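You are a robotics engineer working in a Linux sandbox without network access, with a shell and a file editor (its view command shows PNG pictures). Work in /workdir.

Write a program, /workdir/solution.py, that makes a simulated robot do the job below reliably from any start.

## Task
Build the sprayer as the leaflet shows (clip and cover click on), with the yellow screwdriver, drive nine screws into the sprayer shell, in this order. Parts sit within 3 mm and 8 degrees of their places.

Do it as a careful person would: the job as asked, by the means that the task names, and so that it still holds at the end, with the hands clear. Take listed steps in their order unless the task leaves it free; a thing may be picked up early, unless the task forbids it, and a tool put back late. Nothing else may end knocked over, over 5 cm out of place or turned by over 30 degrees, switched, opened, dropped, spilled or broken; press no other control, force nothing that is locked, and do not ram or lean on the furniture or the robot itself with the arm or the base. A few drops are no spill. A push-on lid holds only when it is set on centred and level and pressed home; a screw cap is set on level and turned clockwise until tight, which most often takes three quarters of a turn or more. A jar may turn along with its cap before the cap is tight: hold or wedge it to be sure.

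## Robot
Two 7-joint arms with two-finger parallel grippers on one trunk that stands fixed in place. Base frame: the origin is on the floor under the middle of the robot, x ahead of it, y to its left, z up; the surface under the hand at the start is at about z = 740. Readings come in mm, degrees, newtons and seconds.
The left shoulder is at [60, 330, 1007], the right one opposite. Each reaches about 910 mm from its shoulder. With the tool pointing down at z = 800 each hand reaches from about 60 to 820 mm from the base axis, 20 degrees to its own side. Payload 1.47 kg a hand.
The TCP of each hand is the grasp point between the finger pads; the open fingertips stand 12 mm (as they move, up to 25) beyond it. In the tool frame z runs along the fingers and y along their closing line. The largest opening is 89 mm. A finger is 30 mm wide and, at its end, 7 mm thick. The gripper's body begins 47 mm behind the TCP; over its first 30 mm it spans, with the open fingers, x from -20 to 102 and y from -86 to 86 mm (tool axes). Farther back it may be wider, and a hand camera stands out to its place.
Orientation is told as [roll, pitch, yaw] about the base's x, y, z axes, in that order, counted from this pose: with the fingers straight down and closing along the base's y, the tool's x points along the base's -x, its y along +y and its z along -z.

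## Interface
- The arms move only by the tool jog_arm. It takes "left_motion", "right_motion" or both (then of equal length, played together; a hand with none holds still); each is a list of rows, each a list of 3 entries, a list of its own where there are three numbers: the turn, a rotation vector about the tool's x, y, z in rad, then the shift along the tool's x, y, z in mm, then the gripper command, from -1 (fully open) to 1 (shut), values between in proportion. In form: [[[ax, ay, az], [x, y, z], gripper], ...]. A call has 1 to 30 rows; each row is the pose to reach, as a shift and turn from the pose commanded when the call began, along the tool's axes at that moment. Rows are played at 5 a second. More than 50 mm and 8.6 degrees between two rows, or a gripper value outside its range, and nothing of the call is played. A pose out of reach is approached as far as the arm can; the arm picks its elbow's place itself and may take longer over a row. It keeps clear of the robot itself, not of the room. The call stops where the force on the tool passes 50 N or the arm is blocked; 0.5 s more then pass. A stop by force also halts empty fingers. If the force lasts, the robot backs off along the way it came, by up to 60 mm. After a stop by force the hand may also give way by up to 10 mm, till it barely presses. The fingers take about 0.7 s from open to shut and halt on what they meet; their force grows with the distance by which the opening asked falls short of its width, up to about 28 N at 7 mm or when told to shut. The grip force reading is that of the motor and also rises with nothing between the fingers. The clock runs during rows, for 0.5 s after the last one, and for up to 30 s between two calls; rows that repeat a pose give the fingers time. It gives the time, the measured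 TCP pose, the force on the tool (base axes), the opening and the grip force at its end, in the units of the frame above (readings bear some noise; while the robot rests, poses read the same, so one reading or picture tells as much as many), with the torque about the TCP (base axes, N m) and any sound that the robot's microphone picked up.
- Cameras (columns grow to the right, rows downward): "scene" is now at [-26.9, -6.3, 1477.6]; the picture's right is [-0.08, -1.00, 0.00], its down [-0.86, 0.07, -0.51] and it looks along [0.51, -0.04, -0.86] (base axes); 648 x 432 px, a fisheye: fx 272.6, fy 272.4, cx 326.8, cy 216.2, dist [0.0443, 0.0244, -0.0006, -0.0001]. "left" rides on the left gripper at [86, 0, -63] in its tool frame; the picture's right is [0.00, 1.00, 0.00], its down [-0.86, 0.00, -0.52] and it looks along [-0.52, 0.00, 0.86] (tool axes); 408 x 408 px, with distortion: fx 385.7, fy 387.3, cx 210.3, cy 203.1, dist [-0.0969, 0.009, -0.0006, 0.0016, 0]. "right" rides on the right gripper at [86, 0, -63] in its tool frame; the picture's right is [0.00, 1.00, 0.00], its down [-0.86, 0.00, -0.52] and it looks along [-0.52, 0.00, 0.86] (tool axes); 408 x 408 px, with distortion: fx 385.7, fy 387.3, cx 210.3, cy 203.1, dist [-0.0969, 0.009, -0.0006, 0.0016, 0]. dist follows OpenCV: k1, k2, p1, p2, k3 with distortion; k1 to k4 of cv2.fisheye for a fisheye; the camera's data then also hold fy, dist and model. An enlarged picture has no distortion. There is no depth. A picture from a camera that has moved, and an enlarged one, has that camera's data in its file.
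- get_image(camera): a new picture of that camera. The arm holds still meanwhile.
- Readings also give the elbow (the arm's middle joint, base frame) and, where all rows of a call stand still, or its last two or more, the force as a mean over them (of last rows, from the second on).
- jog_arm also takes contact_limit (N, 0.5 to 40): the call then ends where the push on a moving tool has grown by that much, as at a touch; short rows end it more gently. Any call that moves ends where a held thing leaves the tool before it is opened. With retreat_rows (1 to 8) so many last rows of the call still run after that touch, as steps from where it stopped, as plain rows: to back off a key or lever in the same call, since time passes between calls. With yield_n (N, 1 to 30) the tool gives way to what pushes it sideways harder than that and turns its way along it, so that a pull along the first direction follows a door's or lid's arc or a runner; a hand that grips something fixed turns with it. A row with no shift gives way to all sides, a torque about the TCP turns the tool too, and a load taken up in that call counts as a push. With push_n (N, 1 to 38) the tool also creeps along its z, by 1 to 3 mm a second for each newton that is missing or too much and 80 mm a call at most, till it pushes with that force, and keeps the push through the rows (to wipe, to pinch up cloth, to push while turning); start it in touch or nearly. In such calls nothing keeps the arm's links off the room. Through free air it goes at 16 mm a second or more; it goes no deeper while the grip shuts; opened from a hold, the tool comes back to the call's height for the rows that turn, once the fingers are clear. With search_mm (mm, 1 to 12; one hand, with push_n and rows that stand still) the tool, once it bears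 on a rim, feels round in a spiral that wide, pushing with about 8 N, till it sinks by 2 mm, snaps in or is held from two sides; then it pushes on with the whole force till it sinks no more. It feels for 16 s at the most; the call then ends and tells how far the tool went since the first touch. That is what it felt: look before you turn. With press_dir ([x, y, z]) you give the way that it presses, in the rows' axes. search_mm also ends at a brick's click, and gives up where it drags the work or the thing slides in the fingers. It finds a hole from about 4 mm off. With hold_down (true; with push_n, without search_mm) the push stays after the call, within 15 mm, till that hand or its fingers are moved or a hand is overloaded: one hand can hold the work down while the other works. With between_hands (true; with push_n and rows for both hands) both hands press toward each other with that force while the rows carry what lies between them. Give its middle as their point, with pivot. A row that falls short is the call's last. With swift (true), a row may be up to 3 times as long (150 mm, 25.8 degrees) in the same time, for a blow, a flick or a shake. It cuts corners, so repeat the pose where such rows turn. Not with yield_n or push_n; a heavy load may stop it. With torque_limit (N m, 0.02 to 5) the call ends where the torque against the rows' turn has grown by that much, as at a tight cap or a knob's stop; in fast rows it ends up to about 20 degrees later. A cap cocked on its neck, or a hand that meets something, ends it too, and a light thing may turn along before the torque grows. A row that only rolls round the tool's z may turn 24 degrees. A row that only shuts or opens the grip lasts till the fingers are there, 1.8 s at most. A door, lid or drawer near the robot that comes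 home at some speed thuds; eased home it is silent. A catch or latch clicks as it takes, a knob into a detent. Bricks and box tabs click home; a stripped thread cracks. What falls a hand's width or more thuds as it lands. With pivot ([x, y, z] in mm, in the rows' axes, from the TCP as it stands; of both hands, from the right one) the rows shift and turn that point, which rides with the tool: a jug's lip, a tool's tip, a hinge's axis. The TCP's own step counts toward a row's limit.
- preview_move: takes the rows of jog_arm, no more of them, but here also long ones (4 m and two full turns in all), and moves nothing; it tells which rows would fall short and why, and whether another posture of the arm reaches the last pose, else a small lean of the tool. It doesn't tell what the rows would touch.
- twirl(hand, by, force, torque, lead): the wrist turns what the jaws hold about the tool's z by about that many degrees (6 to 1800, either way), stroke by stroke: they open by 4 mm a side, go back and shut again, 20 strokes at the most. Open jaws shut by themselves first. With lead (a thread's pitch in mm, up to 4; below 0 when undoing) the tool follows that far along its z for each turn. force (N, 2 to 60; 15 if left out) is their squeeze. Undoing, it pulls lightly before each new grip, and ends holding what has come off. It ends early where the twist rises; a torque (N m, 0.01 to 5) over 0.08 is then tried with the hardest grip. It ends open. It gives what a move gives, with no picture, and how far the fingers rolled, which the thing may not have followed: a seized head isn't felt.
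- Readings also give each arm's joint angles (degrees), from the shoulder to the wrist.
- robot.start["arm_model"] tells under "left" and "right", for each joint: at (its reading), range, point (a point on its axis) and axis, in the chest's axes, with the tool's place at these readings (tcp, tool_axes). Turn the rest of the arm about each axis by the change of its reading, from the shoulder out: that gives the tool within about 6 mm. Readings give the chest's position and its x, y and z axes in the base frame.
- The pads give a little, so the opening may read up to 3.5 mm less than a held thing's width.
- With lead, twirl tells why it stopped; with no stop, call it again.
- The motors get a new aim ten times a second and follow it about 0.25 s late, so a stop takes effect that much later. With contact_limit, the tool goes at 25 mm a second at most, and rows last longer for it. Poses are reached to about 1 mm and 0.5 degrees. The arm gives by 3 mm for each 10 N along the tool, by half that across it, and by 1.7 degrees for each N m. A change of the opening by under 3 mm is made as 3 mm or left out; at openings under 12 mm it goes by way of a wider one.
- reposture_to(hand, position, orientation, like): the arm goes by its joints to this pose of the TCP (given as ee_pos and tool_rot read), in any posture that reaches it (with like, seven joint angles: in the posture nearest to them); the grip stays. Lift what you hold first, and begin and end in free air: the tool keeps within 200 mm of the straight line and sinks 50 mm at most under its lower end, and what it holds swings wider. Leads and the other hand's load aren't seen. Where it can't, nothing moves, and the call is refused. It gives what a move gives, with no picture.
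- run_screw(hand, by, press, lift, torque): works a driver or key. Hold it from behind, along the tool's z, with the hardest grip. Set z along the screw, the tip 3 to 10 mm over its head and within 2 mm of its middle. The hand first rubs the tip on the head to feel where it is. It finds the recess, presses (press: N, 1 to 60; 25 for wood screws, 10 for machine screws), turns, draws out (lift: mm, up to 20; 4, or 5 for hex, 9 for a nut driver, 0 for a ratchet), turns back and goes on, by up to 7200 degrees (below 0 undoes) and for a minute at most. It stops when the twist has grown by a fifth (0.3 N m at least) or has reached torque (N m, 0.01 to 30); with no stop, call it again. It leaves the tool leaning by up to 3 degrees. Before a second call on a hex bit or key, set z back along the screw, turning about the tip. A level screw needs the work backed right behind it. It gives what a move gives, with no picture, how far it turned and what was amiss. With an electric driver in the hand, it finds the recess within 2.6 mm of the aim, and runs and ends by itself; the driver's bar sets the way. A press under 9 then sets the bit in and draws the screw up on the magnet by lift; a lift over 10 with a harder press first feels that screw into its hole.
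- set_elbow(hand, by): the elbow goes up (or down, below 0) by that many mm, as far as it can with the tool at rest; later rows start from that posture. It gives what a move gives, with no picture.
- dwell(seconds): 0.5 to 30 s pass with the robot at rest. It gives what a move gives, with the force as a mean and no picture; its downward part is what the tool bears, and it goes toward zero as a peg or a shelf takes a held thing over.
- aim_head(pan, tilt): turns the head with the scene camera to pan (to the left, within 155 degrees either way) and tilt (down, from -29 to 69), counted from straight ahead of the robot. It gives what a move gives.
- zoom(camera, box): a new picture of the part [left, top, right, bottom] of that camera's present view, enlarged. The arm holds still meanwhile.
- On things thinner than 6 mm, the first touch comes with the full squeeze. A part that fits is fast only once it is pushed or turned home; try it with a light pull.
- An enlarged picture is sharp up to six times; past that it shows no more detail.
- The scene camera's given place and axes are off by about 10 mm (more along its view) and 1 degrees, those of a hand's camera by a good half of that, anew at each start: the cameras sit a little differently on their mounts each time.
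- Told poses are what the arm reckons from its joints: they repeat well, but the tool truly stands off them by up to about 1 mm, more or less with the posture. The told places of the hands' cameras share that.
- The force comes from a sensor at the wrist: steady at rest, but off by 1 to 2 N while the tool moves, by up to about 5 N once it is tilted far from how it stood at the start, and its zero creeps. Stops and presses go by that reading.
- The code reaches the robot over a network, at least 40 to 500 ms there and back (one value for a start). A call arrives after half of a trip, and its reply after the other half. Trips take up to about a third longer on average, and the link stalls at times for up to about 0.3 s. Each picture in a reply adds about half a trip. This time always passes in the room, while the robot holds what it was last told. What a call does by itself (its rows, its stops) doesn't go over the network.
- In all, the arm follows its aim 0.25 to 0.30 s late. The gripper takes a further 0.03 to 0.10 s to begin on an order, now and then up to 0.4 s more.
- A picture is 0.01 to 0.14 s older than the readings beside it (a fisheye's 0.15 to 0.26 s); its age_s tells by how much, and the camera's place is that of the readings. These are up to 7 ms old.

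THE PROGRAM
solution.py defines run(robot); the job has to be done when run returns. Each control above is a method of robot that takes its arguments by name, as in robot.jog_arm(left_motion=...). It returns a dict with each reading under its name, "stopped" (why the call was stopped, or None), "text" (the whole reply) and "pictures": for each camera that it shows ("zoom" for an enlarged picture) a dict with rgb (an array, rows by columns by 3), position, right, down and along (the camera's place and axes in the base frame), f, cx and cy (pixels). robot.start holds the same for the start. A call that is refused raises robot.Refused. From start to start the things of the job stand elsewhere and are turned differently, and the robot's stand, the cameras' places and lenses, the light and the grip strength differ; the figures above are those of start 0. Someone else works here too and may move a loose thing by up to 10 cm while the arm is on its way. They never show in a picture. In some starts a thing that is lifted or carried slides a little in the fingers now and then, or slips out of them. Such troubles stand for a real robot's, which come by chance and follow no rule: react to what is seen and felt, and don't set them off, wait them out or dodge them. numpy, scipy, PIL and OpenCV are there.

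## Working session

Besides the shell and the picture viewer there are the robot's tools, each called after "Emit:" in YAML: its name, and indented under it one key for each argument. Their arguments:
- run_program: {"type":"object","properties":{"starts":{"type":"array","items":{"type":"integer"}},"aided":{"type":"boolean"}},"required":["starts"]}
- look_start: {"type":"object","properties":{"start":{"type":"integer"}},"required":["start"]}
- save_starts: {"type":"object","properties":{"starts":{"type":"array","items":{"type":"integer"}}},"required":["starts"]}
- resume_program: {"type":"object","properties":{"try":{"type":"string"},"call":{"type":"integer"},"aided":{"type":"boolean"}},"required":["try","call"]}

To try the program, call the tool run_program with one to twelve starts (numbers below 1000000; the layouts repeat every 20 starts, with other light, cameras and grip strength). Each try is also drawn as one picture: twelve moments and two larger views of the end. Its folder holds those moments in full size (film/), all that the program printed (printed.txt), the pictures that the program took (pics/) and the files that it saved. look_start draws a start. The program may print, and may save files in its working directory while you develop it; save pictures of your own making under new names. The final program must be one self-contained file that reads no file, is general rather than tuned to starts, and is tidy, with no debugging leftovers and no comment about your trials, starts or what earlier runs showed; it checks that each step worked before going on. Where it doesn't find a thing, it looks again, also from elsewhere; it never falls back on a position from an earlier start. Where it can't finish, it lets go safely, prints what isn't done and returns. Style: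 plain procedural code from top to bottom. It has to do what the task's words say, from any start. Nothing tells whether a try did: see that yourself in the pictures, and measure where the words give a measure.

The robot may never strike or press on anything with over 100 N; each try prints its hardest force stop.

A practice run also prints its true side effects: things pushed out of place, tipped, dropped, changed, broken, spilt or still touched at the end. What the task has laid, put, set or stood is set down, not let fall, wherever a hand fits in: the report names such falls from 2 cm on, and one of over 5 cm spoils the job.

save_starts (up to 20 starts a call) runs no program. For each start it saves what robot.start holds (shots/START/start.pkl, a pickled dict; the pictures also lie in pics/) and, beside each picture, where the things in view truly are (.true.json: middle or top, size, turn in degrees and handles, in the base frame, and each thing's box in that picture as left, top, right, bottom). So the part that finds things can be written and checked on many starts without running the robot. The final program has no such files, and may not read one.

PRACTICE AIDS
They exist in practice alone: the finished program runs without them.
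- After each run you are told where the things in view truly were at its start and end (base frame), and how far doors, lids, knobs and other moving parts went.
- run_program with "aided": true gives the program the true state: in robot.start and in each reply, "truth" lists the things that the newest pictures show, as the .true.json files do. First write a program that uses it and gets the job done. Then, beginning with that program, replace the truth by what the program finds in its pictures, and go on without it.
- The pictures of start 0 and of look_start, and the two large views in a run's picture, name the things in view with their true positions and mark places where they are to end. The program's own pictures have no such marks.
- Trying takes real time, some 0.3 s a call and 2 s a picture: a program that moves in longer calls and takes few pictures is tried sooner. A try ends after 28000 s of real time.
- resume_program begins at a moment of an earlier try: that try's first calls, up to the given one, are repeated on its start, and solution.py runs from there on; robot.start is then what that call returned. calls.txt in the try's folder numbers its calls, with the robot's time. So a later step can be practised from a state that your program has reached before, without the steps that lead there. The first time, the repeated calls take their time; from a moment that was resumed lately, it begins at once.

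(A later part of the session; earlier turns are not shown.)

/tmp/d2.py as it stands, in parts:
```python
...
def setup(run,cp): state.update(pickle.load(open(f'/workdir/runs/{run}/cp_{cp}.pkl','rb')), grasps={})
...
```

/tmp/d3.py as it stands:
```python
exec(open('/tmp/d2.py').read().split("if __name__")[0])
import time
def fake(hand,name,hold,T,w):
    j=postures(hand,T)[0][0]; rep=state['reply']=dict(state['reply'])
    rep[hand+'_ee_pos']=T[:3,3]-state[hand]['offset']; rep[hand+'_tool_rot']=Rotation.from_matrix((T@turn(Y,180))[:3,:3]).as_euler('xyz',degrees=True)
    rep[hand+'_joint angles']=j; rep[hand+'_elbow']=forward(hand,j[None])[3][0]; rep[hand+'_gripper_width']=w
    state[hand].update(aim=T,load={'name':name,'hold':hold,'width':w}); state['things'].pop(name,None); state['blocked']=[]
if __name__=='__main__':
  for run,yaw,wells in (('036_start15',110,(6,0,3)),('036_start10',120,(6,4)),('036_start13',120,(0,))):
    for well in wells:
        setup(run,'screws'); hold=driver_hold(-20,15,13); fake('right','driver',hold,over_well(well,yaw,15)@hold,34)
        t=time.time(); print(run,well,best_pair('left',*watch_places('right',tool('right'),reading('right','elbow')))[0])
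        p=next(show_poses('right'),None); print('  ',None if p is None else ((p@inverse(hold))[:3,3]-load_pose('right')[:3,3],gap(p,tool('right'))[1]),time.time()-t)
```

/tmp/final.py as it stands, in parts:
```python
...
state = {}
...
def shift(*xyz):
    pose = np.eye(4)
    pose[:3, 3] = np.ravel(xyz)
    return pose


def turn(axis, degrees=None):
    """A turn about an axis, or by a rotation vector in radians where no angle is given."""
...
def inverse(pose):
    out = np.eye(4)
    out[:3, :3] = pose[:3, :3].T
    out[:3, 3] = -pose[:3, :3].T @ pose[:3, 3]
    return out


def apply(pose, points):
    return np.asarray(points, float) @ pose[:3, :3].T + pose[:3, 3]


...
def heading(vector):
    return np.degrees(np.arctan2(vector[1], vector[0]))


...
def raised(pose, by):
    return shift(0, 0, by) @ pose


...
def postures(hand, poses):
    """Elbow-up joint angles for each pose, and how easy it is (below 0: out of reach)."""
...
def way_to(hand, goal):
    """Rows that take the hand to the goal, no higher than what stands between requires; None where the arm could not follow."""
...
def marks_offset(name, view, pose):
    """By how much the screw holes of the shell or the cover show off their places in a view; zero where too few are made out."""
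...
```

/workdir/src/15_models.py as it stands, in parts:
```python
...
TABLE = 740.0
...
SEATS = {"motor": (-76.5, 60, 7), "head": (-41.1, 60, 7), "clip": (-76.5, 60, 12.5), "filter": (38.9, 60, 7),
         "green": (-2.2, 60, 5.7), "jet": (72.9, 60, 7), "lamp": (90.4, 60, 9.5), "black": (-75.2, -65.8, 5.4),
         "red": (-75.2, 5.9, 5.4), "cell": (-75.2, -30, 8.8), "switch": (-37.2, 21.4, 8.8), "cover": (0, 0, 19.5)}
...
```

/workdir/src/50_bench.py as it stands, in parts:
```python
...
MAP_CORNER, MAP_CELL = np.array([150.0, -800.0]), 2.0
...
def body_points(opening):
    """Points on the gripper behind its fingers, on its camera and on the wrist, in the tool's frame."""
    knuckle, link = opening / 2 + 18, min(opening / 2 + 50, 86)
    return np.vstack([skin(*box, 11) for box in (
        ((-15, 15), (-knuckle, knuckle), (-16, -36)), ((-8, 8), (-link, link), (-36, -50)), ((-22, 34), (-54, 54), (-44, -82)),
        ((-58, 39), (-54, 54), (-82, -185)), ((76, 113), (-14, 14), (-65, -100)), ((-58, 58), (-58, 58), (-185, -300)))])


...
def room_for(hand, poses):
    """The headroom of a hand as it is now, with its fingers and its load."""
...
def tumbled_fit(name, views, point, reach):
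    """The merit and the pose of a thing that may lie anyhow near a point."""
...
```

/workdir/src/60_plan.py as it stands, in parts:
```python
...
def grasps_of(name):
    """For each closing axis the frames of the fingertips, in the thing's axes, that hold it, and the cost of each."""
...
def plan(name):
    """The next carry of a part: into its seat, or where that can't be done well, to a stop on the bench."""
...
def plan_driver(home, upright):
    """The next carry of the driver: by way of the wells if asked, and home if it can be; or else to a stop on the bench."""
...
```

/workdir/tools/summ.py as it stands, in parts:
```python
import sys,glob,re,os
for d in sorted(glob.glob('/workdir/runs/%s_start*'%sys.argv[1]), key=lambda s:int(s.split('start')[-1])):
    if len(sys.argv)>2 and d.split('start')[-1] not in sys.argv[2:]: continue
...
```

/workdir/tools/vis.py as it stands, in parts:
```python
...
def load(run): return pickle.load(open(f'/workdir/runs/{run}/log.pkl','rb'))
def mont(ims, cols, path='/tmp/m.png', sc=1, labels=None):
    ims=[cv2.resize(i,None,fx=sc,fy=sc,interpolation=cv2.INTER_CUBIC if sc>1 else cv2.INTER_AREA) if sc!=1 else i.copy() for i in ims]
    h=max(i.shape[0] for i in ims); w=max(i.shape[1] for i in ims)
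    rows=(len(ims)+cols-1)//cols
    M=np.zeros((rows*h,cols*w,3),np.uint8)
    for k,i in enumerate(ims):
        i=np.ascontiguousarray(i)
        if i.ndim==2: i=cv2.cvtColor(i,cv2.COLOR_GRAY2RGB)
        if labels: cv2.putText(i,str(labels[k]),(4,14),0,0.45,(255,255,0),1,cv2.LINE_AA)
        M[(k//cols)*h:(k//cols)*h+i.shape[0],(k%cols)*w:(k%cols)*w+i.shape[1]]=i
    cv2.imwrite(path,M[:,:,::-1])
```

```bash
cd /workdir && ls runs | grep 039; for s in 54 59 61 68; do echo "-- $s"; ls runs/039_start$s | tr '\n' ' '; cat runs/039_start$s/printed.txt | tail -5; tail -3 runs/039_start$s/out.txt | cut -c1-200; tail -2 runs/039_start$s/calls.txt; done; free -m; df -h /workdir | tail -1; du -sh runs
```

```text
039_start52
039_start53
039_start54
039_start55
039_start56
039_start57
039_start58
039_start59
039_start60
039_start61
039_start62
039_start68
-- 54
calls.txt cp_black.pkl cp_clip.pkl cp_filter.pkl cp_green.pkl cp_head.pkl cp_jet.pkl cp_lamp.pkl cp_motor.pkl cp_shell.pkl film film.png out.txt pics printed.txt solution.py TROUBLE there is no way to grasp the black 797.5 
   tumbled 1.25 against 1.57
inspect black right 1.57 [657.27, -122.95, 760.16] [137.56, 0.07, -179.84] moved [0.41, 3.7] ground [0.01, 0.18] 
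381 840.7 s jog_arm
382 841.0 s zoom
-- 59
cp_black.pkl cp_cell.pkl cp_clip.pkl cp_filter.pkl cp_green.pkl cp_head.pkl cp_jet.pkl cp_lamp.pkl cp_motor.pkl cp_red.pkl cp_shell.pkl cp_switch.pkl out.txt pics printed.txt solution.py    -> [-8.0, 42.4, 25.4, 93.3, 49.0, 42.0, -108.6] (np.float64(0.2777290114808018), np.float64(0.25909756707107057))
   tumbled 1.62 against 1.61
inspect switch left 1.61 [677.46, 51.84, 744.1] [8.05, 0.55, -89.97] moved [0.46, 0.28] ground [0.9, 0.55] 
-- 61
cp_black.pkl cp_clip.pkl cp_filter.pkl cp_green.pkl cp_head.pkl cp_jet.pkl cp_lamp.pkl cp_motor.pkl cp_shell.pkl out.txt pics printed.txt solution.py inspect black right 1.78 [450.41, 40.04, 768.13] [10.29, -21.7, 152.44] moved [19.98, 82.39] ground [0.0, 0.0] 
   tumbled 1.61 against 1.25
inspect black right 1.56 [444.96, 45.15, 766.31] [177.23, -10.04, -176.42] moved [7.68, 175.86] ground [0.0, 0.0] 
-- 68
cp_black.pkl cp_cell.pkl cp_clip.pkl cp_cover.pkl cp_filter.pkl cp_green.pkl cp_head.pkl cp_jet.pkl cp_lamp.pkl cp_motor.pkl cp_red.pkl cp_screws.pkl cp_shell.pkl cp_switch.pkl out.txt pics printed.txt solution.py   screw contrast 4 0.019999999552965164
   tumbled 1.4 against 1.37
inspect driver right 1.37 [473.88, -260.13, 757.79] [134.97, -0.66, 0.0] moved [34.77, 13.85] ground [0.79, 0.66] 
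               total        used        free      shared  buff/cache   available
Mem:            3984         412        2629          13        1201        3572
Swap:              0           0           0
/dev/vda        252G   19G   63G  24% /
17G	runstail: cannot open 'runs/039_start59/calls.txt' for reading: No such file or directory
tail: cannot open 'runs/039_start61/calls.txt' for reading: No such file or directory
tail: cannot open 'runs/039_start68/calls.txt' for reading: No such file or directory
```

```bash
cd /workdir && sed -n '/===== screws/,$p' runs/039_start52/out.txt | cut -c1-200 | grep -v "home\|screw contrast\|fits" | head -62
```

```text
===== screws 830.5 129.8
  screw at right [-0.15, -0.35, 0.0] -1.0
  screw at right [0.26, 1.34, 0.0] -1.0
  screw at right [1.4, 1.49, 0.0] -1.0
  screw at right [1.09, -0.23, 0.0] -1.0
  screw at right [1.46, -0.08, 0.0] -1.0
  screw at right [1.33, -0.9, 0.0] -1.0
  screw at right [-0.13, -0.5, 0.0] -1.0
  screw at right [-1.24, -0.89, 0.0] -1.0
  screw at right [-1.06, -0.45, 0.0] -1.0
   tumbled 1.39 against 1.4
inspect driver right 1.4 [712.83, -313.44, 758.07] [-141.31, -1.35, 0.0] moved [2.25, 1.12] ground [1.07, 1.35] 
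 plan driver right 0.23 290 [-21.02, 0.0, 11.68] [0.09, 0.0, -1.0] [712.83, -313.44, 757.0]
  hover 1.72 [-0.91, 0.14, 0.0] 0.0
   lower 5 False off [-0.48, -0.33, -0.56] F [-0.2, -0.3, 0.6]
  width 33.6 34 28.2 [-0.8, -0.4, 0.9]
  level True
   anchor left 1.98 [-1.56, 0.99, 1.46]
   anchor left 0.1 [-0.27, 0.04, 0.23]
   watch cost 4.66 2
   watch driver 0.72 slid 3.19 [-0.67, -1.6, -3.0] [0.68, -1.15, -0.01]  [522.51, -91.62, 902.38] [521.49, -93.29, 901.96]
   glance driver moved 3.05 share 0.9 None [1.57, 1.19, 0.33] w 33.6
   lower 4 True off [-0.18, -0.35, 6.04] F [-1.0, -0.5, -0.2]
  well 6 0 depth 7.96
  pushed [0.12, -0.35, -8.06] [-2.6, -2.1, 9.0]
   glance driver moved 1.0 share 0.92 0.9 [-0.15, -0.38, -0.04] w 33.6
   lower 4 True off [-0.44, 0.01, 5.91] F [-1.1, -0.5, 0.2]
  well 8 0 depth 8.09
  pushed [-0.14, -0.09, -8.29] [-2.1, -1.5, 8.9]
   glance driver moved 0.72 share 0.93 0.92 [-0.03, 0.33, -0.38] w 33.6
   lower 4 True off [0.45, 0.21, 6.19] F [-1.5, -0.2, 0.3]
  well 7 0 depth 7.81
  pushed [0.95, 0.31, -8.01] [-2.8, -2.0, 10.0]
   glance driver moved 1.15 share 0.87 0.93 [0.32, 0.02, 0.7] w 33.6
   lower 4 True off [0.85, 1.16, 24.59] F [-0.6, 1.1, 4.8]
  well 5 0 depth -10.59
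   anchor left 1.77 [-1.19, 1.99, 2.38]
   anchor left 2.22 [0.01, 0.8, 0.69]
   anchor left 0.29 [1.72, -2.04, -0.37]
   watch cost 4.64 3
   watch driver 0.54 slid 1.55 [0.03, -1.48, 1.38] [1.0, 1.33, 1.05]  [521.77, -17.76, 903.34] [522.3, -18.34, 903.23]
   glance driver moved 4.62 share 0.87 0.87 [1.11, 0.78, 0.99] w 33.6
   lower 4 True off [0.35, 1.38, 24.7] F [-0.8, 1.1, 5.5]
  well 5 1 depth -10.7
   glance driver moved 0.5 share 0.86 0.87 [-0.07, 0.25, -0.21] w 33.6
   lower 4 True off [0.35, 0.78, 24.7] F [-0.6, 0.7, 4.6]
  well 5 2 depth -10.7
   glance driver moved 0.68 share 0.86 0.86 [-0.32, -0.29, 0.54] w 33.6
   lower 4 True off [0.14, 1.98, 24.8] F [-1.2, 0.8, 5.0]
  well 5 3 depth -10.8
   glance driver moved 1.59 share 0.89 0.86 [0.76, 0.27, -0.57] w 33.6
   lower 4 True off [0.42, 1.03, 24.6] F [-1.5, 0.3, 5.3]
  well 5 4 depth -10.6
   glance driver moved 0.34 share 0.88 0.89 [-0.21, 0.03, 0.03] w 33.6
   lower 4 True off [0.38, 1.33, 24.6] F [0.6, 1.6, 4.0]
  well 5 5 depth -10.6
   glance driver moved 0.78 share 0.88 0.88 [0.26, -0.22, -0.18] w 33.6
   lower 4 True off [-0.48, 2.03, 24.5] F [-1.6, 0.9, 4.9]
  well 5 6 depth -10.5
   glance driver moved 0.38 share 0.89 0.88 [0.15, -0.01, 0.16] w 33.6
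   lower 4 True off [0.37, 1.63, 24.8] F [-0.3, 1.3, 3.6]
  well 5 7 depth -10.8
```

```bash
cd /workdir && for s in 52 53 54 55 56 57 58 59 60 61 62 68; do echo "$s start $(stat -c %y runs/039_start$s/cp_shell.pkl | cut -c12-19) out $(stat -c %y runs/039_start$s/out.txt | cut -c12-19) lastpic $(stat -c %y $(ls runs/039_start$s/pics/*.png | tail -1) | cut -c12-19) $(ls runs/039_start$s/pics/*.png | wc -l)"; done; dmesg 2>/dev/null | tail -8; cat /sys/fs/cgroup/memory.events 2>/dev/null
```

```text
52 start 07:14:25 out 07:50:05 lastpic 00:00:00 393
53 start 07:14:38 out 07:51:39 lastpic 00:00:00 396
54 start 07:14:46 out 07:29:01 lastpic 00:00:00 177
55 start 07:14:55 out 07:48:35 lastpic 00:00:00 357
56 start 07:14:40 out 07:43:58 lastpic 00:00:00 317
57 start 07:14:23 out 07:54:18 lastpic 00:00:00 430
58 start 07:14:39 out 07:52:05 lastpic 00:00:00 391
59 start 07:14:20 out 07:37:08 lastpic 00:00:00 214
60 start 07:14:03 out 07:45:46 lastpic 00:00:00 344
61 start 07:13:37 out 07:37:10 lastpic 00:00:00 256
62 start 07:13:36 out 07:43:59 lastpic 00:00:00 335
68 start 07:14:01 out 07:36:48 lastpic 00:00:00 315
```

```bash
cd /workdir && cat > /tmp/m1.py <<'EOF'
import tracemalloc,time,resource
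exec(open('/tmp/d2.py').read().split("if __name__")[0])
say=lambda *a:None
print('base',resource.getrusage(0).ru_maxrss/1024)
def meas(tag,f):
    tracemalloc.start(); t=time.process_time()
    try: r=f()
    except Trouble as e: r=None; print(e)
    c,p=tracemalloc.get_traced_memory(); tracemalloc.stop()
    print(tag,'kept %.0f peak %.0f MB  %.1fs'%(c/1e6,p/1e6,time.process_time()-t),'rss',resource.getrusage(0).ru_maxrss/1024)
setup('039_start52','shell')
for n in SEATS: meas('grasps '+n,lambda:grasps_of(n))
for n in ('head','clip','switch','green','cover'): meas('plan '+n,lambda:plan(n))
meas('driver',lambda:plan_driver(state['things']['driver'],True))
L=pickle.load(open('/workdir/runs/039_start52/log.pkl','rb'))
V=[v for v in L if v['tag']=='switch'][:2]
meas('tumbled',lambda:tumbled_fit('switch',V,state['things']['switch'][:3,3],20))
V=[v for v in L if v['tag']=='driver'][:2]
meas('tumbled driver',lambda:tumbled_fit('driver',V,state['things']['driver'][:3,3],50))
V=[v for v in L if v['tag']=='anchor'][:1]
meas('anchor',lambda:marks_offset('shell',V[0],state['things']['shell']))
EOF
python /tmp/m1.py
```

```text
base 102.19921875
grasps motor kept 6 peak 16 MB  0.5s rss 120.83203125
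grasps head kept 19 peak 32 MB  0.7s rss 142.1171875
grasps clip kept 11 peak 19 MB  0.2s rss 151.4765625
grasps filter kept 6 peak 16 MB  0.4s rss 161.28125
grasps green kept 12 peak 23 MB  0.6s rss 172.1484375
grasps jet kept 5 peak 34 MB  0.3s rss 198.63671875
grasps lamp kept 18 peak 26 MB  0.5s rss 198.63671875
grasps black kept 16 peak 20 MB  0.3s rss 206.203125
grasps red kept 16 peak 20 MB  0.3s rss 220.953125
grasps cell kept 6 peak 22 MB  0.3s rss 240.4453125
grasps switch kept 11 peak 17 MB  0.3s rss 240.4453125
grasps cover kept 7 peak 22 MB  0.2s rss 250.5703125
plan head kept 0 peak 26 MB  1.7s rss 269.86328125
plan clip kept 0 peak 42 MB  15.4s rss 286.5625
plan switch kept 0 peak 26 MB  2.1s rss 286.5625
plan green kept 0 peak 24 MB  1.4s rss 286.5625
plan cover kept 0 peak 25 MB  1.1s rss 286.5625
driver kept 0 peak 42 MB  2.4s rss 298.8125
tumbled kept 0 peak 6 MB  9.5s rss 405.37109375
tumbled driver kept 0 peak 20 MB  41.7s rss 424.9140625
anchor kept 0 peak 55 MB  0.6s rss 470.2421875
```

```bash
cd /workdir && sed -n '/===== cover/,/===== screws/p' runs/039_start52/out.txt | cut -c1-200 | grep -v "home\|screw contrast\|fits\|anchor\|repost\|->" | head -62; ls runs/039_start52/film
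```

```text
===== cover 640.0 100.32
 seated head right 1.87 [0.38, 0.35, -0.32] [0.5, -0.31, -0.33]
 seated filter right 1.69 [-0.31, 0.68, -0.0] [-0.94, 0.58, -0.0]
 seated green right 1.66 [-0.57, -0.34, 0.09] [0.69, -0.15, 0.64]
 seated jet right 1.61 [0.37, 0.74, -0.33] [0.63, -0.0, -0.0]
 seated lamp right 1.36 [-0.09, 0.16, -0.0] [0.08, -0.09, 0.0]
 seated black right 1.38 [0.14, -0.85, 0.0] [-1.36, 0.01, -0.94]
 seated red right 1.68 [-0.82, 0.01, 0.23] [0.19, -0.24, 0.15]
 seated cell right 1.76 [0.77, -1.09, 0.0] [0.52, -0.0, -0.11]
 seated switch right 1.57 [0.35, 0.17, -0.15] [0.22, 0.25, -0.12]
 refit shell 2 [-0.22, -0.47, 0.01] 0.15 [502.72, -100.33, 771.66]
inspect cover right 2 [474.43, -417.86, 754.04] [-103.59, -0.01, 0.01] moved [1.06, 0.26] ground [0.54, 0.01] 
 plan cover right True 0.57 15 0.0 hold [-9.5, -18.41, 14.7] [0.0, -0.09, -1.0] tool z [-0.08, 0.02, -1.0] goal [502.72, -100.34, 791.16] [-0.0, 0.0, 1.0]
  hover 1.6 [-0.14, 0.22, 0.0] 0.0
   lower 5 False off [0.12, -0.11, 0.43] F [-0.5, 0.0, 0.5]
  width 15.2 15 28.5 [-0.3, 0.0, 0.7]
   watch cost 0.37 2
   watch cover 0.96 slid 1.55 [-1.05, 1.15, -0.12] [-0.16, -0.17, 0.15]  [502.58, -99.76, 831.83] [501.55, -100.92, 832.04]
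   lower 3.5 True off [-0.13, 0.13, 12.82] F [-0.3, -0.3, 1.3]
   placed cover 0 9.82 [-0.01, 0.25, 9.87]
   watch cost 0.35 2
   watch cover 0.96 slid 0.19 [0.02, 0.05, -0.1] [0.05, 0.1, -0.02]  [502.69, -99.54, 831.1] [502.72, -99.59, 831.2]
   lower 3.5 True off [-0.23, -0.51, 4.66] F [-0.8, -0.7, 1.1]
   placed cover 1 1.66 [-0.26, -0.57, 1.65]
 seated cover right 2 [-0.23, 0.63, 2.17] [0.13, -0.19, -0.14]
   lower 4 True off [1.1, 0.42, 6.56] F [-0.3, 0.2, 0.2]
      > None HEARD snap
   lower 30 False off [2.0, -0.18, 20.16] F [-13.0, 9.7, 29.3]
 seated cover right 2 [0.08, 0.1, 1.24] [-0.32, -0.12, -0.15]
CHECKPOINT screws 609 830.5
===== screws 830.5 129.8
00_0s.png
01_35s.png
02_95s.png
03_158s.png
04_253s.png
05_353s.png
06_543s.png
07_744s.png
08_925s.png
09_1084s.png
10_1339s.png
11_1512s.png
```

View /workdir/runs/039_start52/film.png

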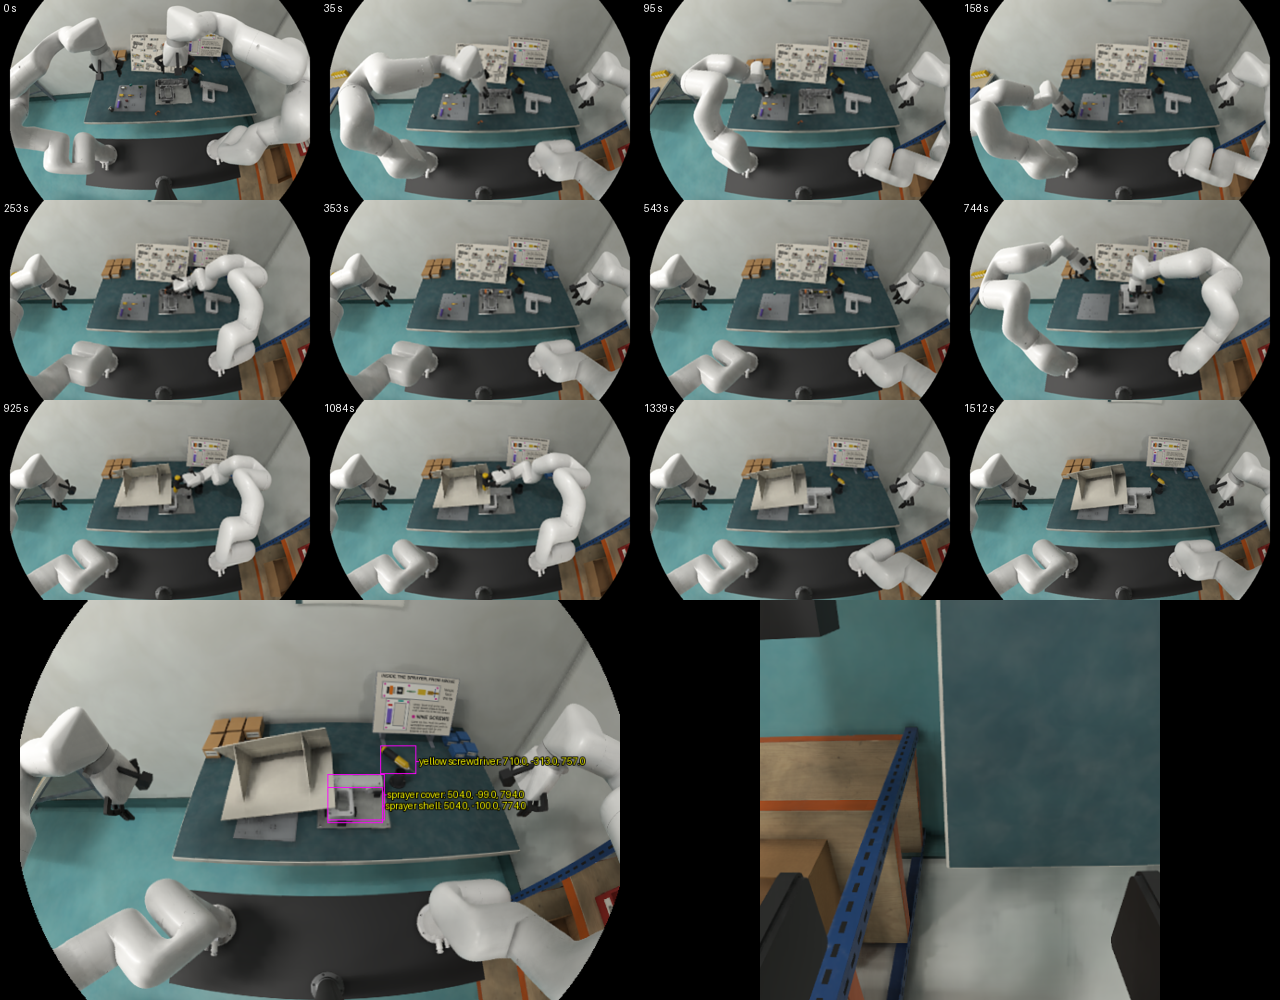

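```bash
cd /workdir && cat > /tmp/k1.py <<'EOF'
import cv2,glob,numpy as np,sys
ims=[]
ds=sorted(sum([glob.glob('/workdir/runs/%s_start*'%r) for r in sys.argv[1:]],[]))
for d in ds:
    f=sorted(glob.glob(d+'/film/*.png'))
    if not f: continue
    im=cv2.imread(f[-1]); h,w=im.shape[:2]
    im=cv2.resize(im[int(h*.12):int(h*.68),int(w*.25):int(w*.85)],(260,162),interpolation=cv2.INTER_AREA)
    cv2.putText(im,d.split('/')[-1].replace('start',''),(2,14),0,0.5,(0,255,255),1,cv2.LINE_AA); ims.append(im)
while len(ims)%6: ims.append(ims[0]*0)
cv2.imwrite('/tmp/m.png',np.vstack([np.hstack(ims[k:k+6]) for k in range(0,len(ims),6)]))
EOF
python /tmp/k1.py 036 037 038 039; awk '$2>735 && $2<835' runs/039_start52/calls.txt | awk '{printf "%s %s %s; ", $1,$2,$4}'
```

```text
543 738.8 jog_arm; 544 739.0 preview_move; 545 743.6 jog_arm; 546 744.8 jog_arm; 547 744.9 zoom; 548 745.0 zoom; 549 745.1 zoom; 550 745.2 zoom; 551 745.4 zoom; 552 750.4 jog_arm; 553 751.6 jog_arm; 554 757.1 jog_arm; 555 759.0 jog_arm; 556 759.8 jog_arm; 557 761.1 jog_arm; 558 761.4 preview_move; 559 764.9 jog_arm; 560 765.0 zoom; 561 765.1 zoom; 562 765.2 zoom; 563 765.4 zoom; 564 765.5 zoom; 565 769.4 jog_arm; 566 769.5 preview_move; 567 774.2 jog_arm; 568 775.4 jog_arm; 569 775.5 zoom; 570 775.6 zoom; 571 775.7 zoom; 572 775.8 zoom; 573 775.9 zoom; 574 781.0 jog_arm; 575 782.3 jog_arm; 576 789.2 jog_arm; 577 791.1 jog_arm; 578 792.2 jog_arm; 579 793.4 jog_arm; 580 795.0 jog_arm; 581 795.1 zoom; 582 795.2 zoom; 583 795.3 zoom; 584 795.4 zoom; 585 798.7 jog_arm; 586 798.8 zoom; 587 798.9 zoom; 588 799.0 zoom; 589 799.2 zoom; 590 803.5 jog_arm; 591 805.2 jog_arm; 592 809.2 jog_arm; 593 810.0 jog_arm; 594 810.8 jog_arm; 595 812.2 jog_arm; 596 816.8 jog_arm; 597 817.8 jog_arm; 598 819.0 jog_arm; 599 823.1 jog_arm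; 600 826.0 jog_arm; 601 826.0 zoom; 602 826.2 zoom; 603 826.3 zoom; 604 826.4 zoom; 605 830.5 jog_arm; 606 830.6 zoom; 607 830.7 zoom; 608 830.8 zoom; 609 830.9 zoom; 610 832.8 jog_arm; 611 834.4 jog_arm; 612 834.5 zoom; 
```

View /tmp/m.png

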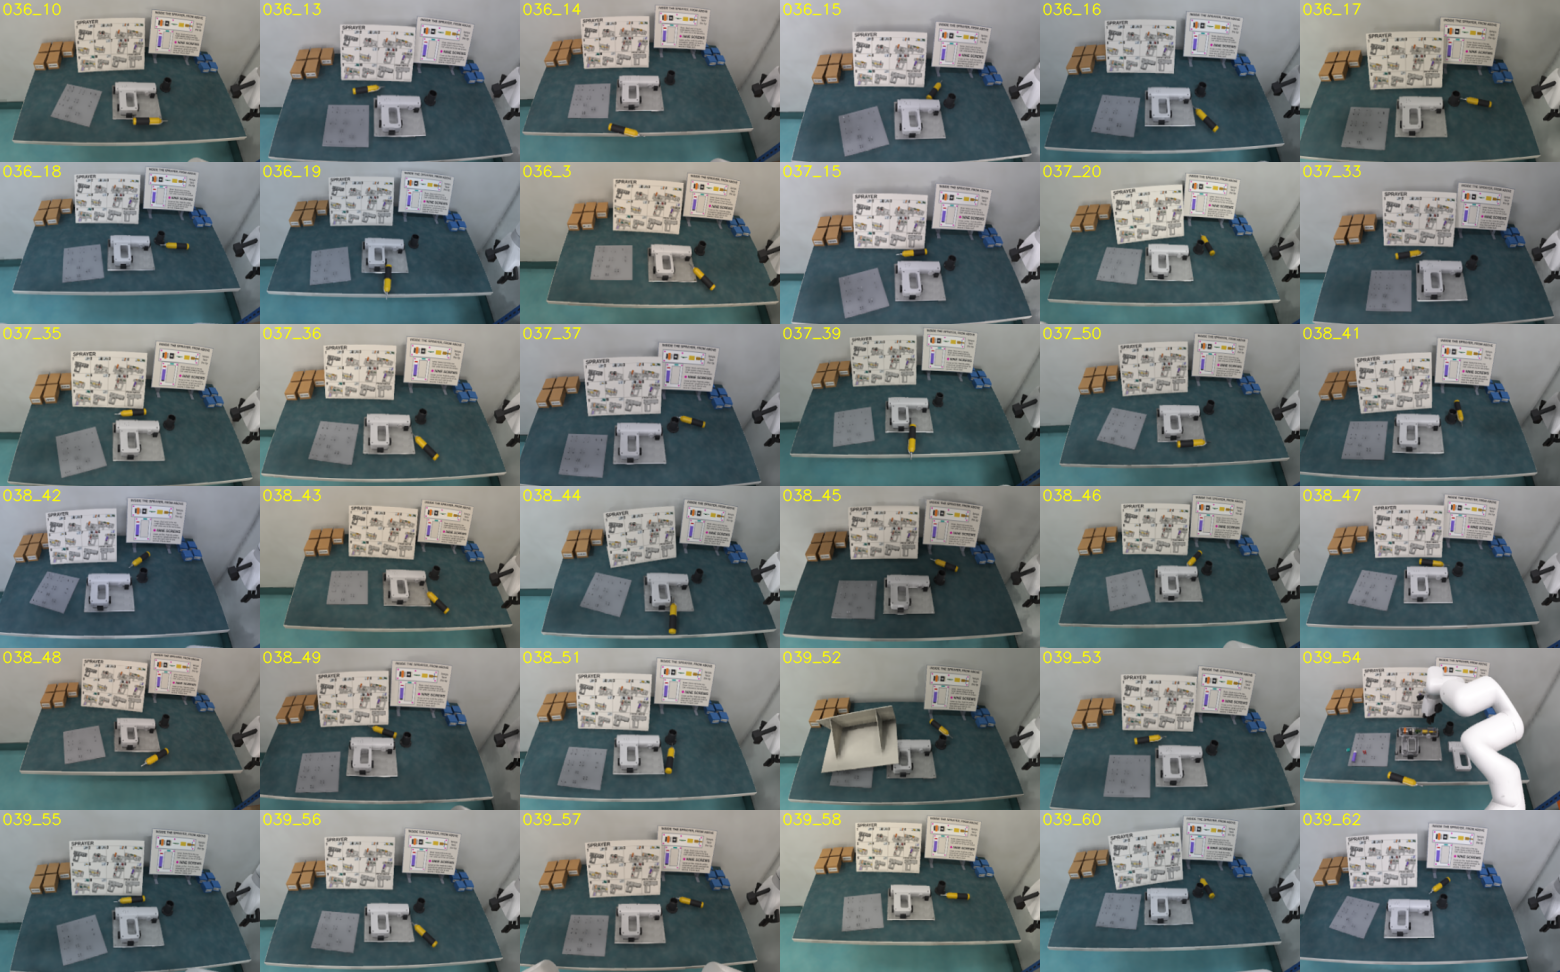

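```bash
cd /workdir && cat > /tmp/k2.py <<'EOF'
exec(open('/tmp/d2.py').read().split("if __name__")[0])
L=pickle.load(open('/workdir/runs/039_start52/log.pkl','rb'))
T=[v['tag'] for v in L]
i0=T.index('cover')
out=[]
for i in range(i0,i0+110):
    v=L[i]
    if 'rgb' in v and (v['tag'] in('anchor','watch','driver') or T[i-1]!=T[i] or not np.allclose(L[i-1]['pose'][:3,3],v['pose'][:3,3],atol=5)):
        print(i,v['tag'],v['camera'],v['pose'][:3,3].round(),v['hands'][v['camera']][0][:3,3].round(),v['hands'][v['camera']][0][:3,2])
        im=cv2.resize(v['rgb'],(200,200)); cv2.putText(im,'%d %s'%(i,v['tag']),(2,14),0,0.5,(255,255,0),1); out.append(im)
out=out[:40]
while len(out)%8: out.append(out[0]*0)
cv2.imwrite('/tmp/m.png',np.vstack([np.hstack(out[k:k+8]) for k in range(0,len(out),8)])[:,:,::-1])
EOF
python /tmp/k2.py | head -42
```

```text
173 cover right [ 576. -595.  975.] [ 527. -512.  929.] [-0.11  0.18 -0.98]
177 cover right [ 630. -289.  974.] [ 557. -351.  928.] [-0.16 -0.14 -0.98]
181 cover right [ 546. -425.  916.] [ 459. -404.  858.] [-0.08  0.02 -1.  ]
185 cover left [186. -77. 982.] [290. -77. 983.] [ 0.58  0.   -0.81]
189 anchor left [186. -77. 982.] [290. -77. 983.] [ 0.58  0.   -0.81]
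190 cover left [584. 255. 981.] [565. 152. 982.] [-0.1  -0.58 -0.81]
194 anchor left [584. 255. 981.] [565. 152. 982.] [-0.1  -0.58 -0.81]
196 cover left [188. -77. 981.] [291. -77. 982.] [ 0.59 -0.   -0.81]
200 anchor left [188. -77. 981.] [291. -77. 982.] [ 0.59 -0.   -0.81]
201 cover left [584. 256. 980.] [567. 154. 982.] [-0.1  -0.58 -0.81]
205 anchor left [584. 256. 980.] [567. 154. 982.] [-0.1  -0.58 -0.81]
207 cover right [ 656. -100. 1049.] [ 572. -101.  984.] [-0.   -0.01 -1.  ]
211 cover right [ 467.  100. 1012.] [485.   6. 965.] [ 0.04 -0.2  -0.98]
215 cover right [ 312.  -31. 1012.] [402. -62. 965.] [ 0.19 -0.07 -0.98]
219 cover right [ 579.   32. 1049.] [537. -41. 984.] [-0.  0. -1.]
223 down right [522. -94. 978.] [ 516. -132.  879.] [ 0.09  0.51 -0.86]
224 down right [421. -90. 977.] [ 415. -128.  878.] [ 0.09  0.51 -0.86]
225 down right [420. -21. 978.] [428. -58. 879.] [-0.09  0.51 -0.86]
226 down right [522. -20. 978.] [530. -57. 878.] [-0.09  0.51 -0.86]
227 down right [540.  -2. 979.] [548. -40. 880.] [-0.09  0.51 -0.86]
228 down right [583.  -2. 979.] [592. -40. 880.] [-0.09  0.5  -0.86]
229 down right [581. -89. 982.] [ 589. -128.  883.] [-0.09  0.5  -0.86]
230 down right [ 584. -200.  979.] [ 591. -238.  879.] [-0.09  0.51 -0.86]
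231 down right [ 542. -200.  979.] [ 550. -238.  879.] [-0.09  0.51 -0.86]
232 driver right [ 586. -206.  938.] [ 660. -267.  891.] [ 0.16 -0.14 -0.98]
233 driver right [ 781. -313.  993.] [ 716. -313.  908.] [ 0.26 -0.   -0.97]
234 driver right [ 799. -244.  866.] [ 729. -300.  809.] [-0.07 -0.05 -1.  ]
235 watch left [232. -91. 950.] [335. -91. 951.] [ 0.59  0.   -0.81]
236 anchor left [232. -91. 950.] [335. -91. 951.] [ 0.59  0.   -0.81]
237 watch left [670. 161. 950.] [618.  71. 951.] [-0.29 -0.51 -0.81]
238 anchor left [670. 161. 950.] [618.  71. 951.] [-0.29 -0.51 -0.81]
240 driver right [ 545. -157. 1014.] [ 526. -102.  923.] [-0.34  0.94 -0.09]
241 driver right [ 444. -155. 1013.] [427. -98. 924.] [-0.33  0.94 -0.07]
242 driver right [ 445.  -85. 1013.] [426. -28. 924.] [-0.33  0.94 -0.07]
243 driver right [ 546.  -84. 1014.] [528. -28. 924.] [-0.33  0.94 -0.07]
244 watch left [230. -18. 950.] [333. -19. 951.] [ 0.59  0.   -0.81]
245 anchor left [230. -18. 950.] [333. -19. 951.] [ 0.59  0.   -0.81]
246 watch left [ 247. -118.  950.] [344. -83. 952.] [ 0.55  0.2  -0.81]
247 anchor left [ 247. -118.  950.] [344. -83. 952.] [ 0.55  0.2  -0.81]
248 watch left [668. 235. 952.] [616. 144. 953.] [-0.29 -0.51 -0.81]
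249 anchor left [668. 235. 952.] [616. 144. 953.] [-0.29 -0.51 -0.81]
251 driver right [ 546.  -83. 1013.] [527. -27. 924.] [-0.32  0.94 -0.07]
```

View /tmp/m.png

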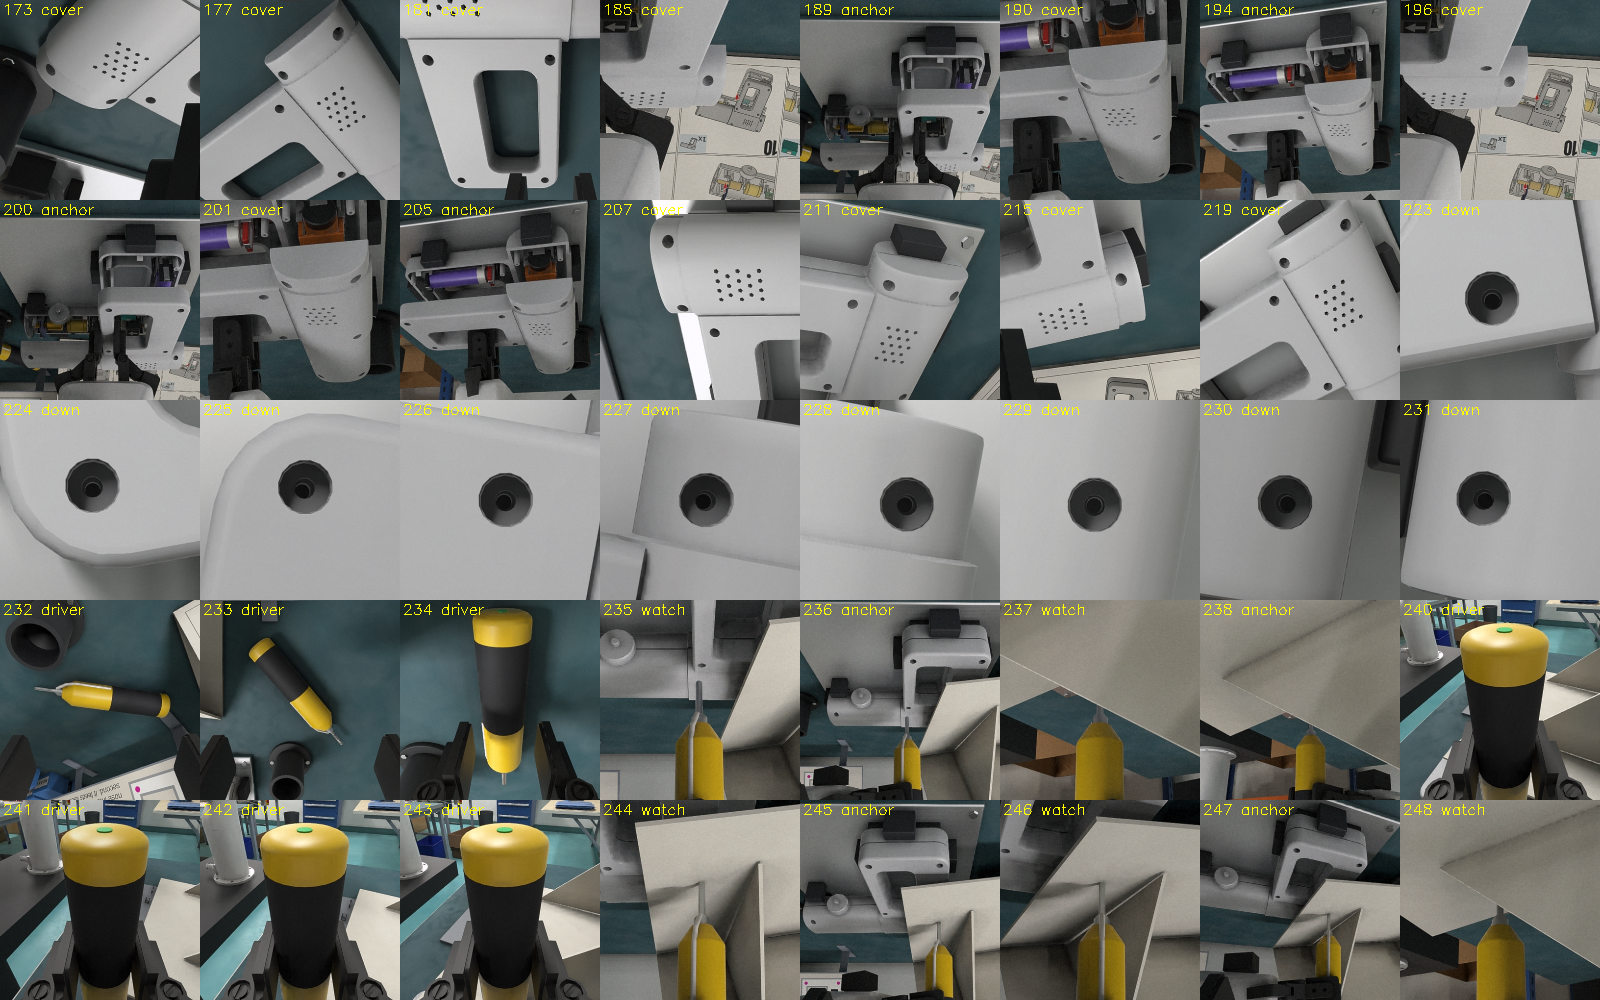

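```bash
cd /workdir && ls shots | tr '\n' ' '; python - <<'EOF'
import json,glob
for s in range(20):
    for f in glob.glob(f'/workdir/shots/{s}/pics/*scene*.true.json')+glob.glob(f'/workdir/shots/{s}/*scene*.true.json'):
        j=json.load(open(f)); 
        T=j if isinstance(j,list) else j.get('things',j)
        for t in T:
            if s in(12,) and not any(k in t['name'] for k in ('pump','contact','board','cell','jet','filter','clip','switch')) or t['name']=='leaflet': print(s,{k:v for k,v in t.items() if k!='box'})
EOF
cat > /tmp/k3.py <<'EOF'
exec(open('/tmp/d3.py').read().split("if __name__")[0])
setup('039_start52','screws')
t=state['tall']
im=cv2.applyColorMap(np.clip((t-TABLE)/300*255,0,255).astype(np.uint8),cv2.COLORMAP_TURBO)
L=pickle.load(open('/workdir/runs/039_start52/log.pkl','rb'))
v=L[234]; T0=v['hands']['right'][0]
drv=shift(711.9,-313.3,757)@turn(Z,-141.3)
T0=raised(T0,-15); hold=inverse(raised(drv,25))@T0
fake('right','driver',hold,T0,34); state['right']['load']['sag']=1
state['reply']['right_joint angles']=postures('right',T0)[0][0]
goal=shift(apply(state["things"]["cover"], [0, 20, 45])) @ turn(Z, 290) @ hold
way=way_to('right',goal); print(len(way),room_for('right',way))
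k=2; im=cv2.resize(im,None,fx=k,fy=k,interpolation=cv2.INTER_NEAREST)
def dot(p,c):
    q=((p[:2]-MAP_CORNER)/MAP_CELL*k).astype(int); cv2.circle(im,(int(q[1]),int(q[0])),1,c,-1)
for p in way:
    print(p[:3,3],heading(p[:3,0]),'cam',apply(p,[113,0,-80]),'rear',apply(p@inverse(hold),[-91,0,0]),'nose',apply(p@inverse(hold),[91,0,0]))
    for q in apply(p,body_points(34)[::7]): 
        if q[2]<1010: dot(q,(255,255,255))
    for q in apply(p@inverse(hold),np.outer(np.linspace(-91,91,40),X)): dot(q,(0,255,255))
cv2.imwrite('/tmp/m.png',im[::-1,::-1])
EOF
python /tmp/k3.py
```

```text
0 1 10 11 12 13 14 15 16 17 18 19 2 3 4 5 6 7 8 9 0 {'name': 'leaflet', 'centre': [819.0, 9.0, 873.0], 'size': [420.0, 193.0, 265.0], 'yaw': -79.0, 'tilt': 0, 'foot_top_z': [740.0, 1005.0]}
1 {'name': 'leaflet', 'centre': [756.0, 82.0, 873.0], 'size': [420.0, 193.0, 265.0], 'yaw': -84.0, 'tilt': 0, 'foot_top_z': [740.0, 1005.0]}
2 {'name': 'leaflet', 'centre': [822.0, 164.0, 873.0], 'size': [420.0, 193.0, 265.0], 'yaw': -89.0, 'tilt': 0, 'foot_top_z': [740.0, 1005.0]}
5 {'name': 'leaflet', 'centre': [862.0, 34.0, 873.0], 'size': [420.0, 193.0, 265.0], 'yaw': -89.0, 'tilt': 0, 'foot_top_z': [740.0, 1005.0]}
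11 {'name': 'leaflet', 'centre': [774.0, 88.0, 873.0], 'size': [420.0, 193.0, 265.0], 'yaw': -93.0, 'tilt': 0, 'foot_top_z': [740.0, 1005.0]}
12 {'name': 'sprayer cover', 'centre': [475.0, -418.0, 753.0], 'size': [222.0, 185.0, 27.0], 'yaw': -104.0, 'tilt': 0, 'foot_top_z': [740.0, 767.0]}
12 {'name': 'yellow screwdriver', 'centre': [713.0, -312.0, 757.0], 'size': [34.0, 34.0, 182.0], 'yaw': 129.0, 'tilt': 90, 'foot_top_z': [740.0, 774.0]}
12 {'name': 'sprayer shell', 'centre': [503.0, -100.0, 771.0], 'size': [222.0, 185.0, 41.0], 'yaw': -90.0, 'tilt': 0, 'foot_top_z': [751.0, 792.0]}
12 {'name': 'leaflet', 'centre': [801.0, 5.0, 873.0], 'size': [420.0, 193.0, 265.0], 'yaw': -98.0, 'tilt': 0, 'foot_top_z': [740.0, 1005.0]}
13 {'name': 'leaflet', 'centre': [785.0, -42.0, 873.0], 'size': [420.0, 193.0, 265.0], 'yaw': -91.0, 'tilt': 0, 'foot_top_z': [740.0, 1005.0]}
15 {'name': 'leaflet', 'centre': [769.0, 2.0, 873.0], 'size': [420.0, 193.0, 265.0], 'yaw': -92.0, 'tilt': 0, 'foot_top_z': [740.0, 1005.0]}
17 {'name': 'leaflet', 'centre': [736.0, 33.0, 873.0], 'size': [420.0, 193.0, 265.0], 'yaw': -88.0, 'tilt': 0, 'foot_top_z': [740.0, 1005.0]}Traceback (most recent call last):
  File "/tmp/k3.py", line 1, in <module>
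    exec(open('/tmp/d3.py').read().split("if __name__")[0])
    ~~~~^^^^^^^^^^^^^^^^^^^^^^^^^^^^^^^^^^^^^^^^^^^^^^^^^^^
  File "<string>", line 1
    exec(open('/tmp/d2.py').read().split("
                                         ^
SyntaxError: unterminated string literal (detected at line 1)
```

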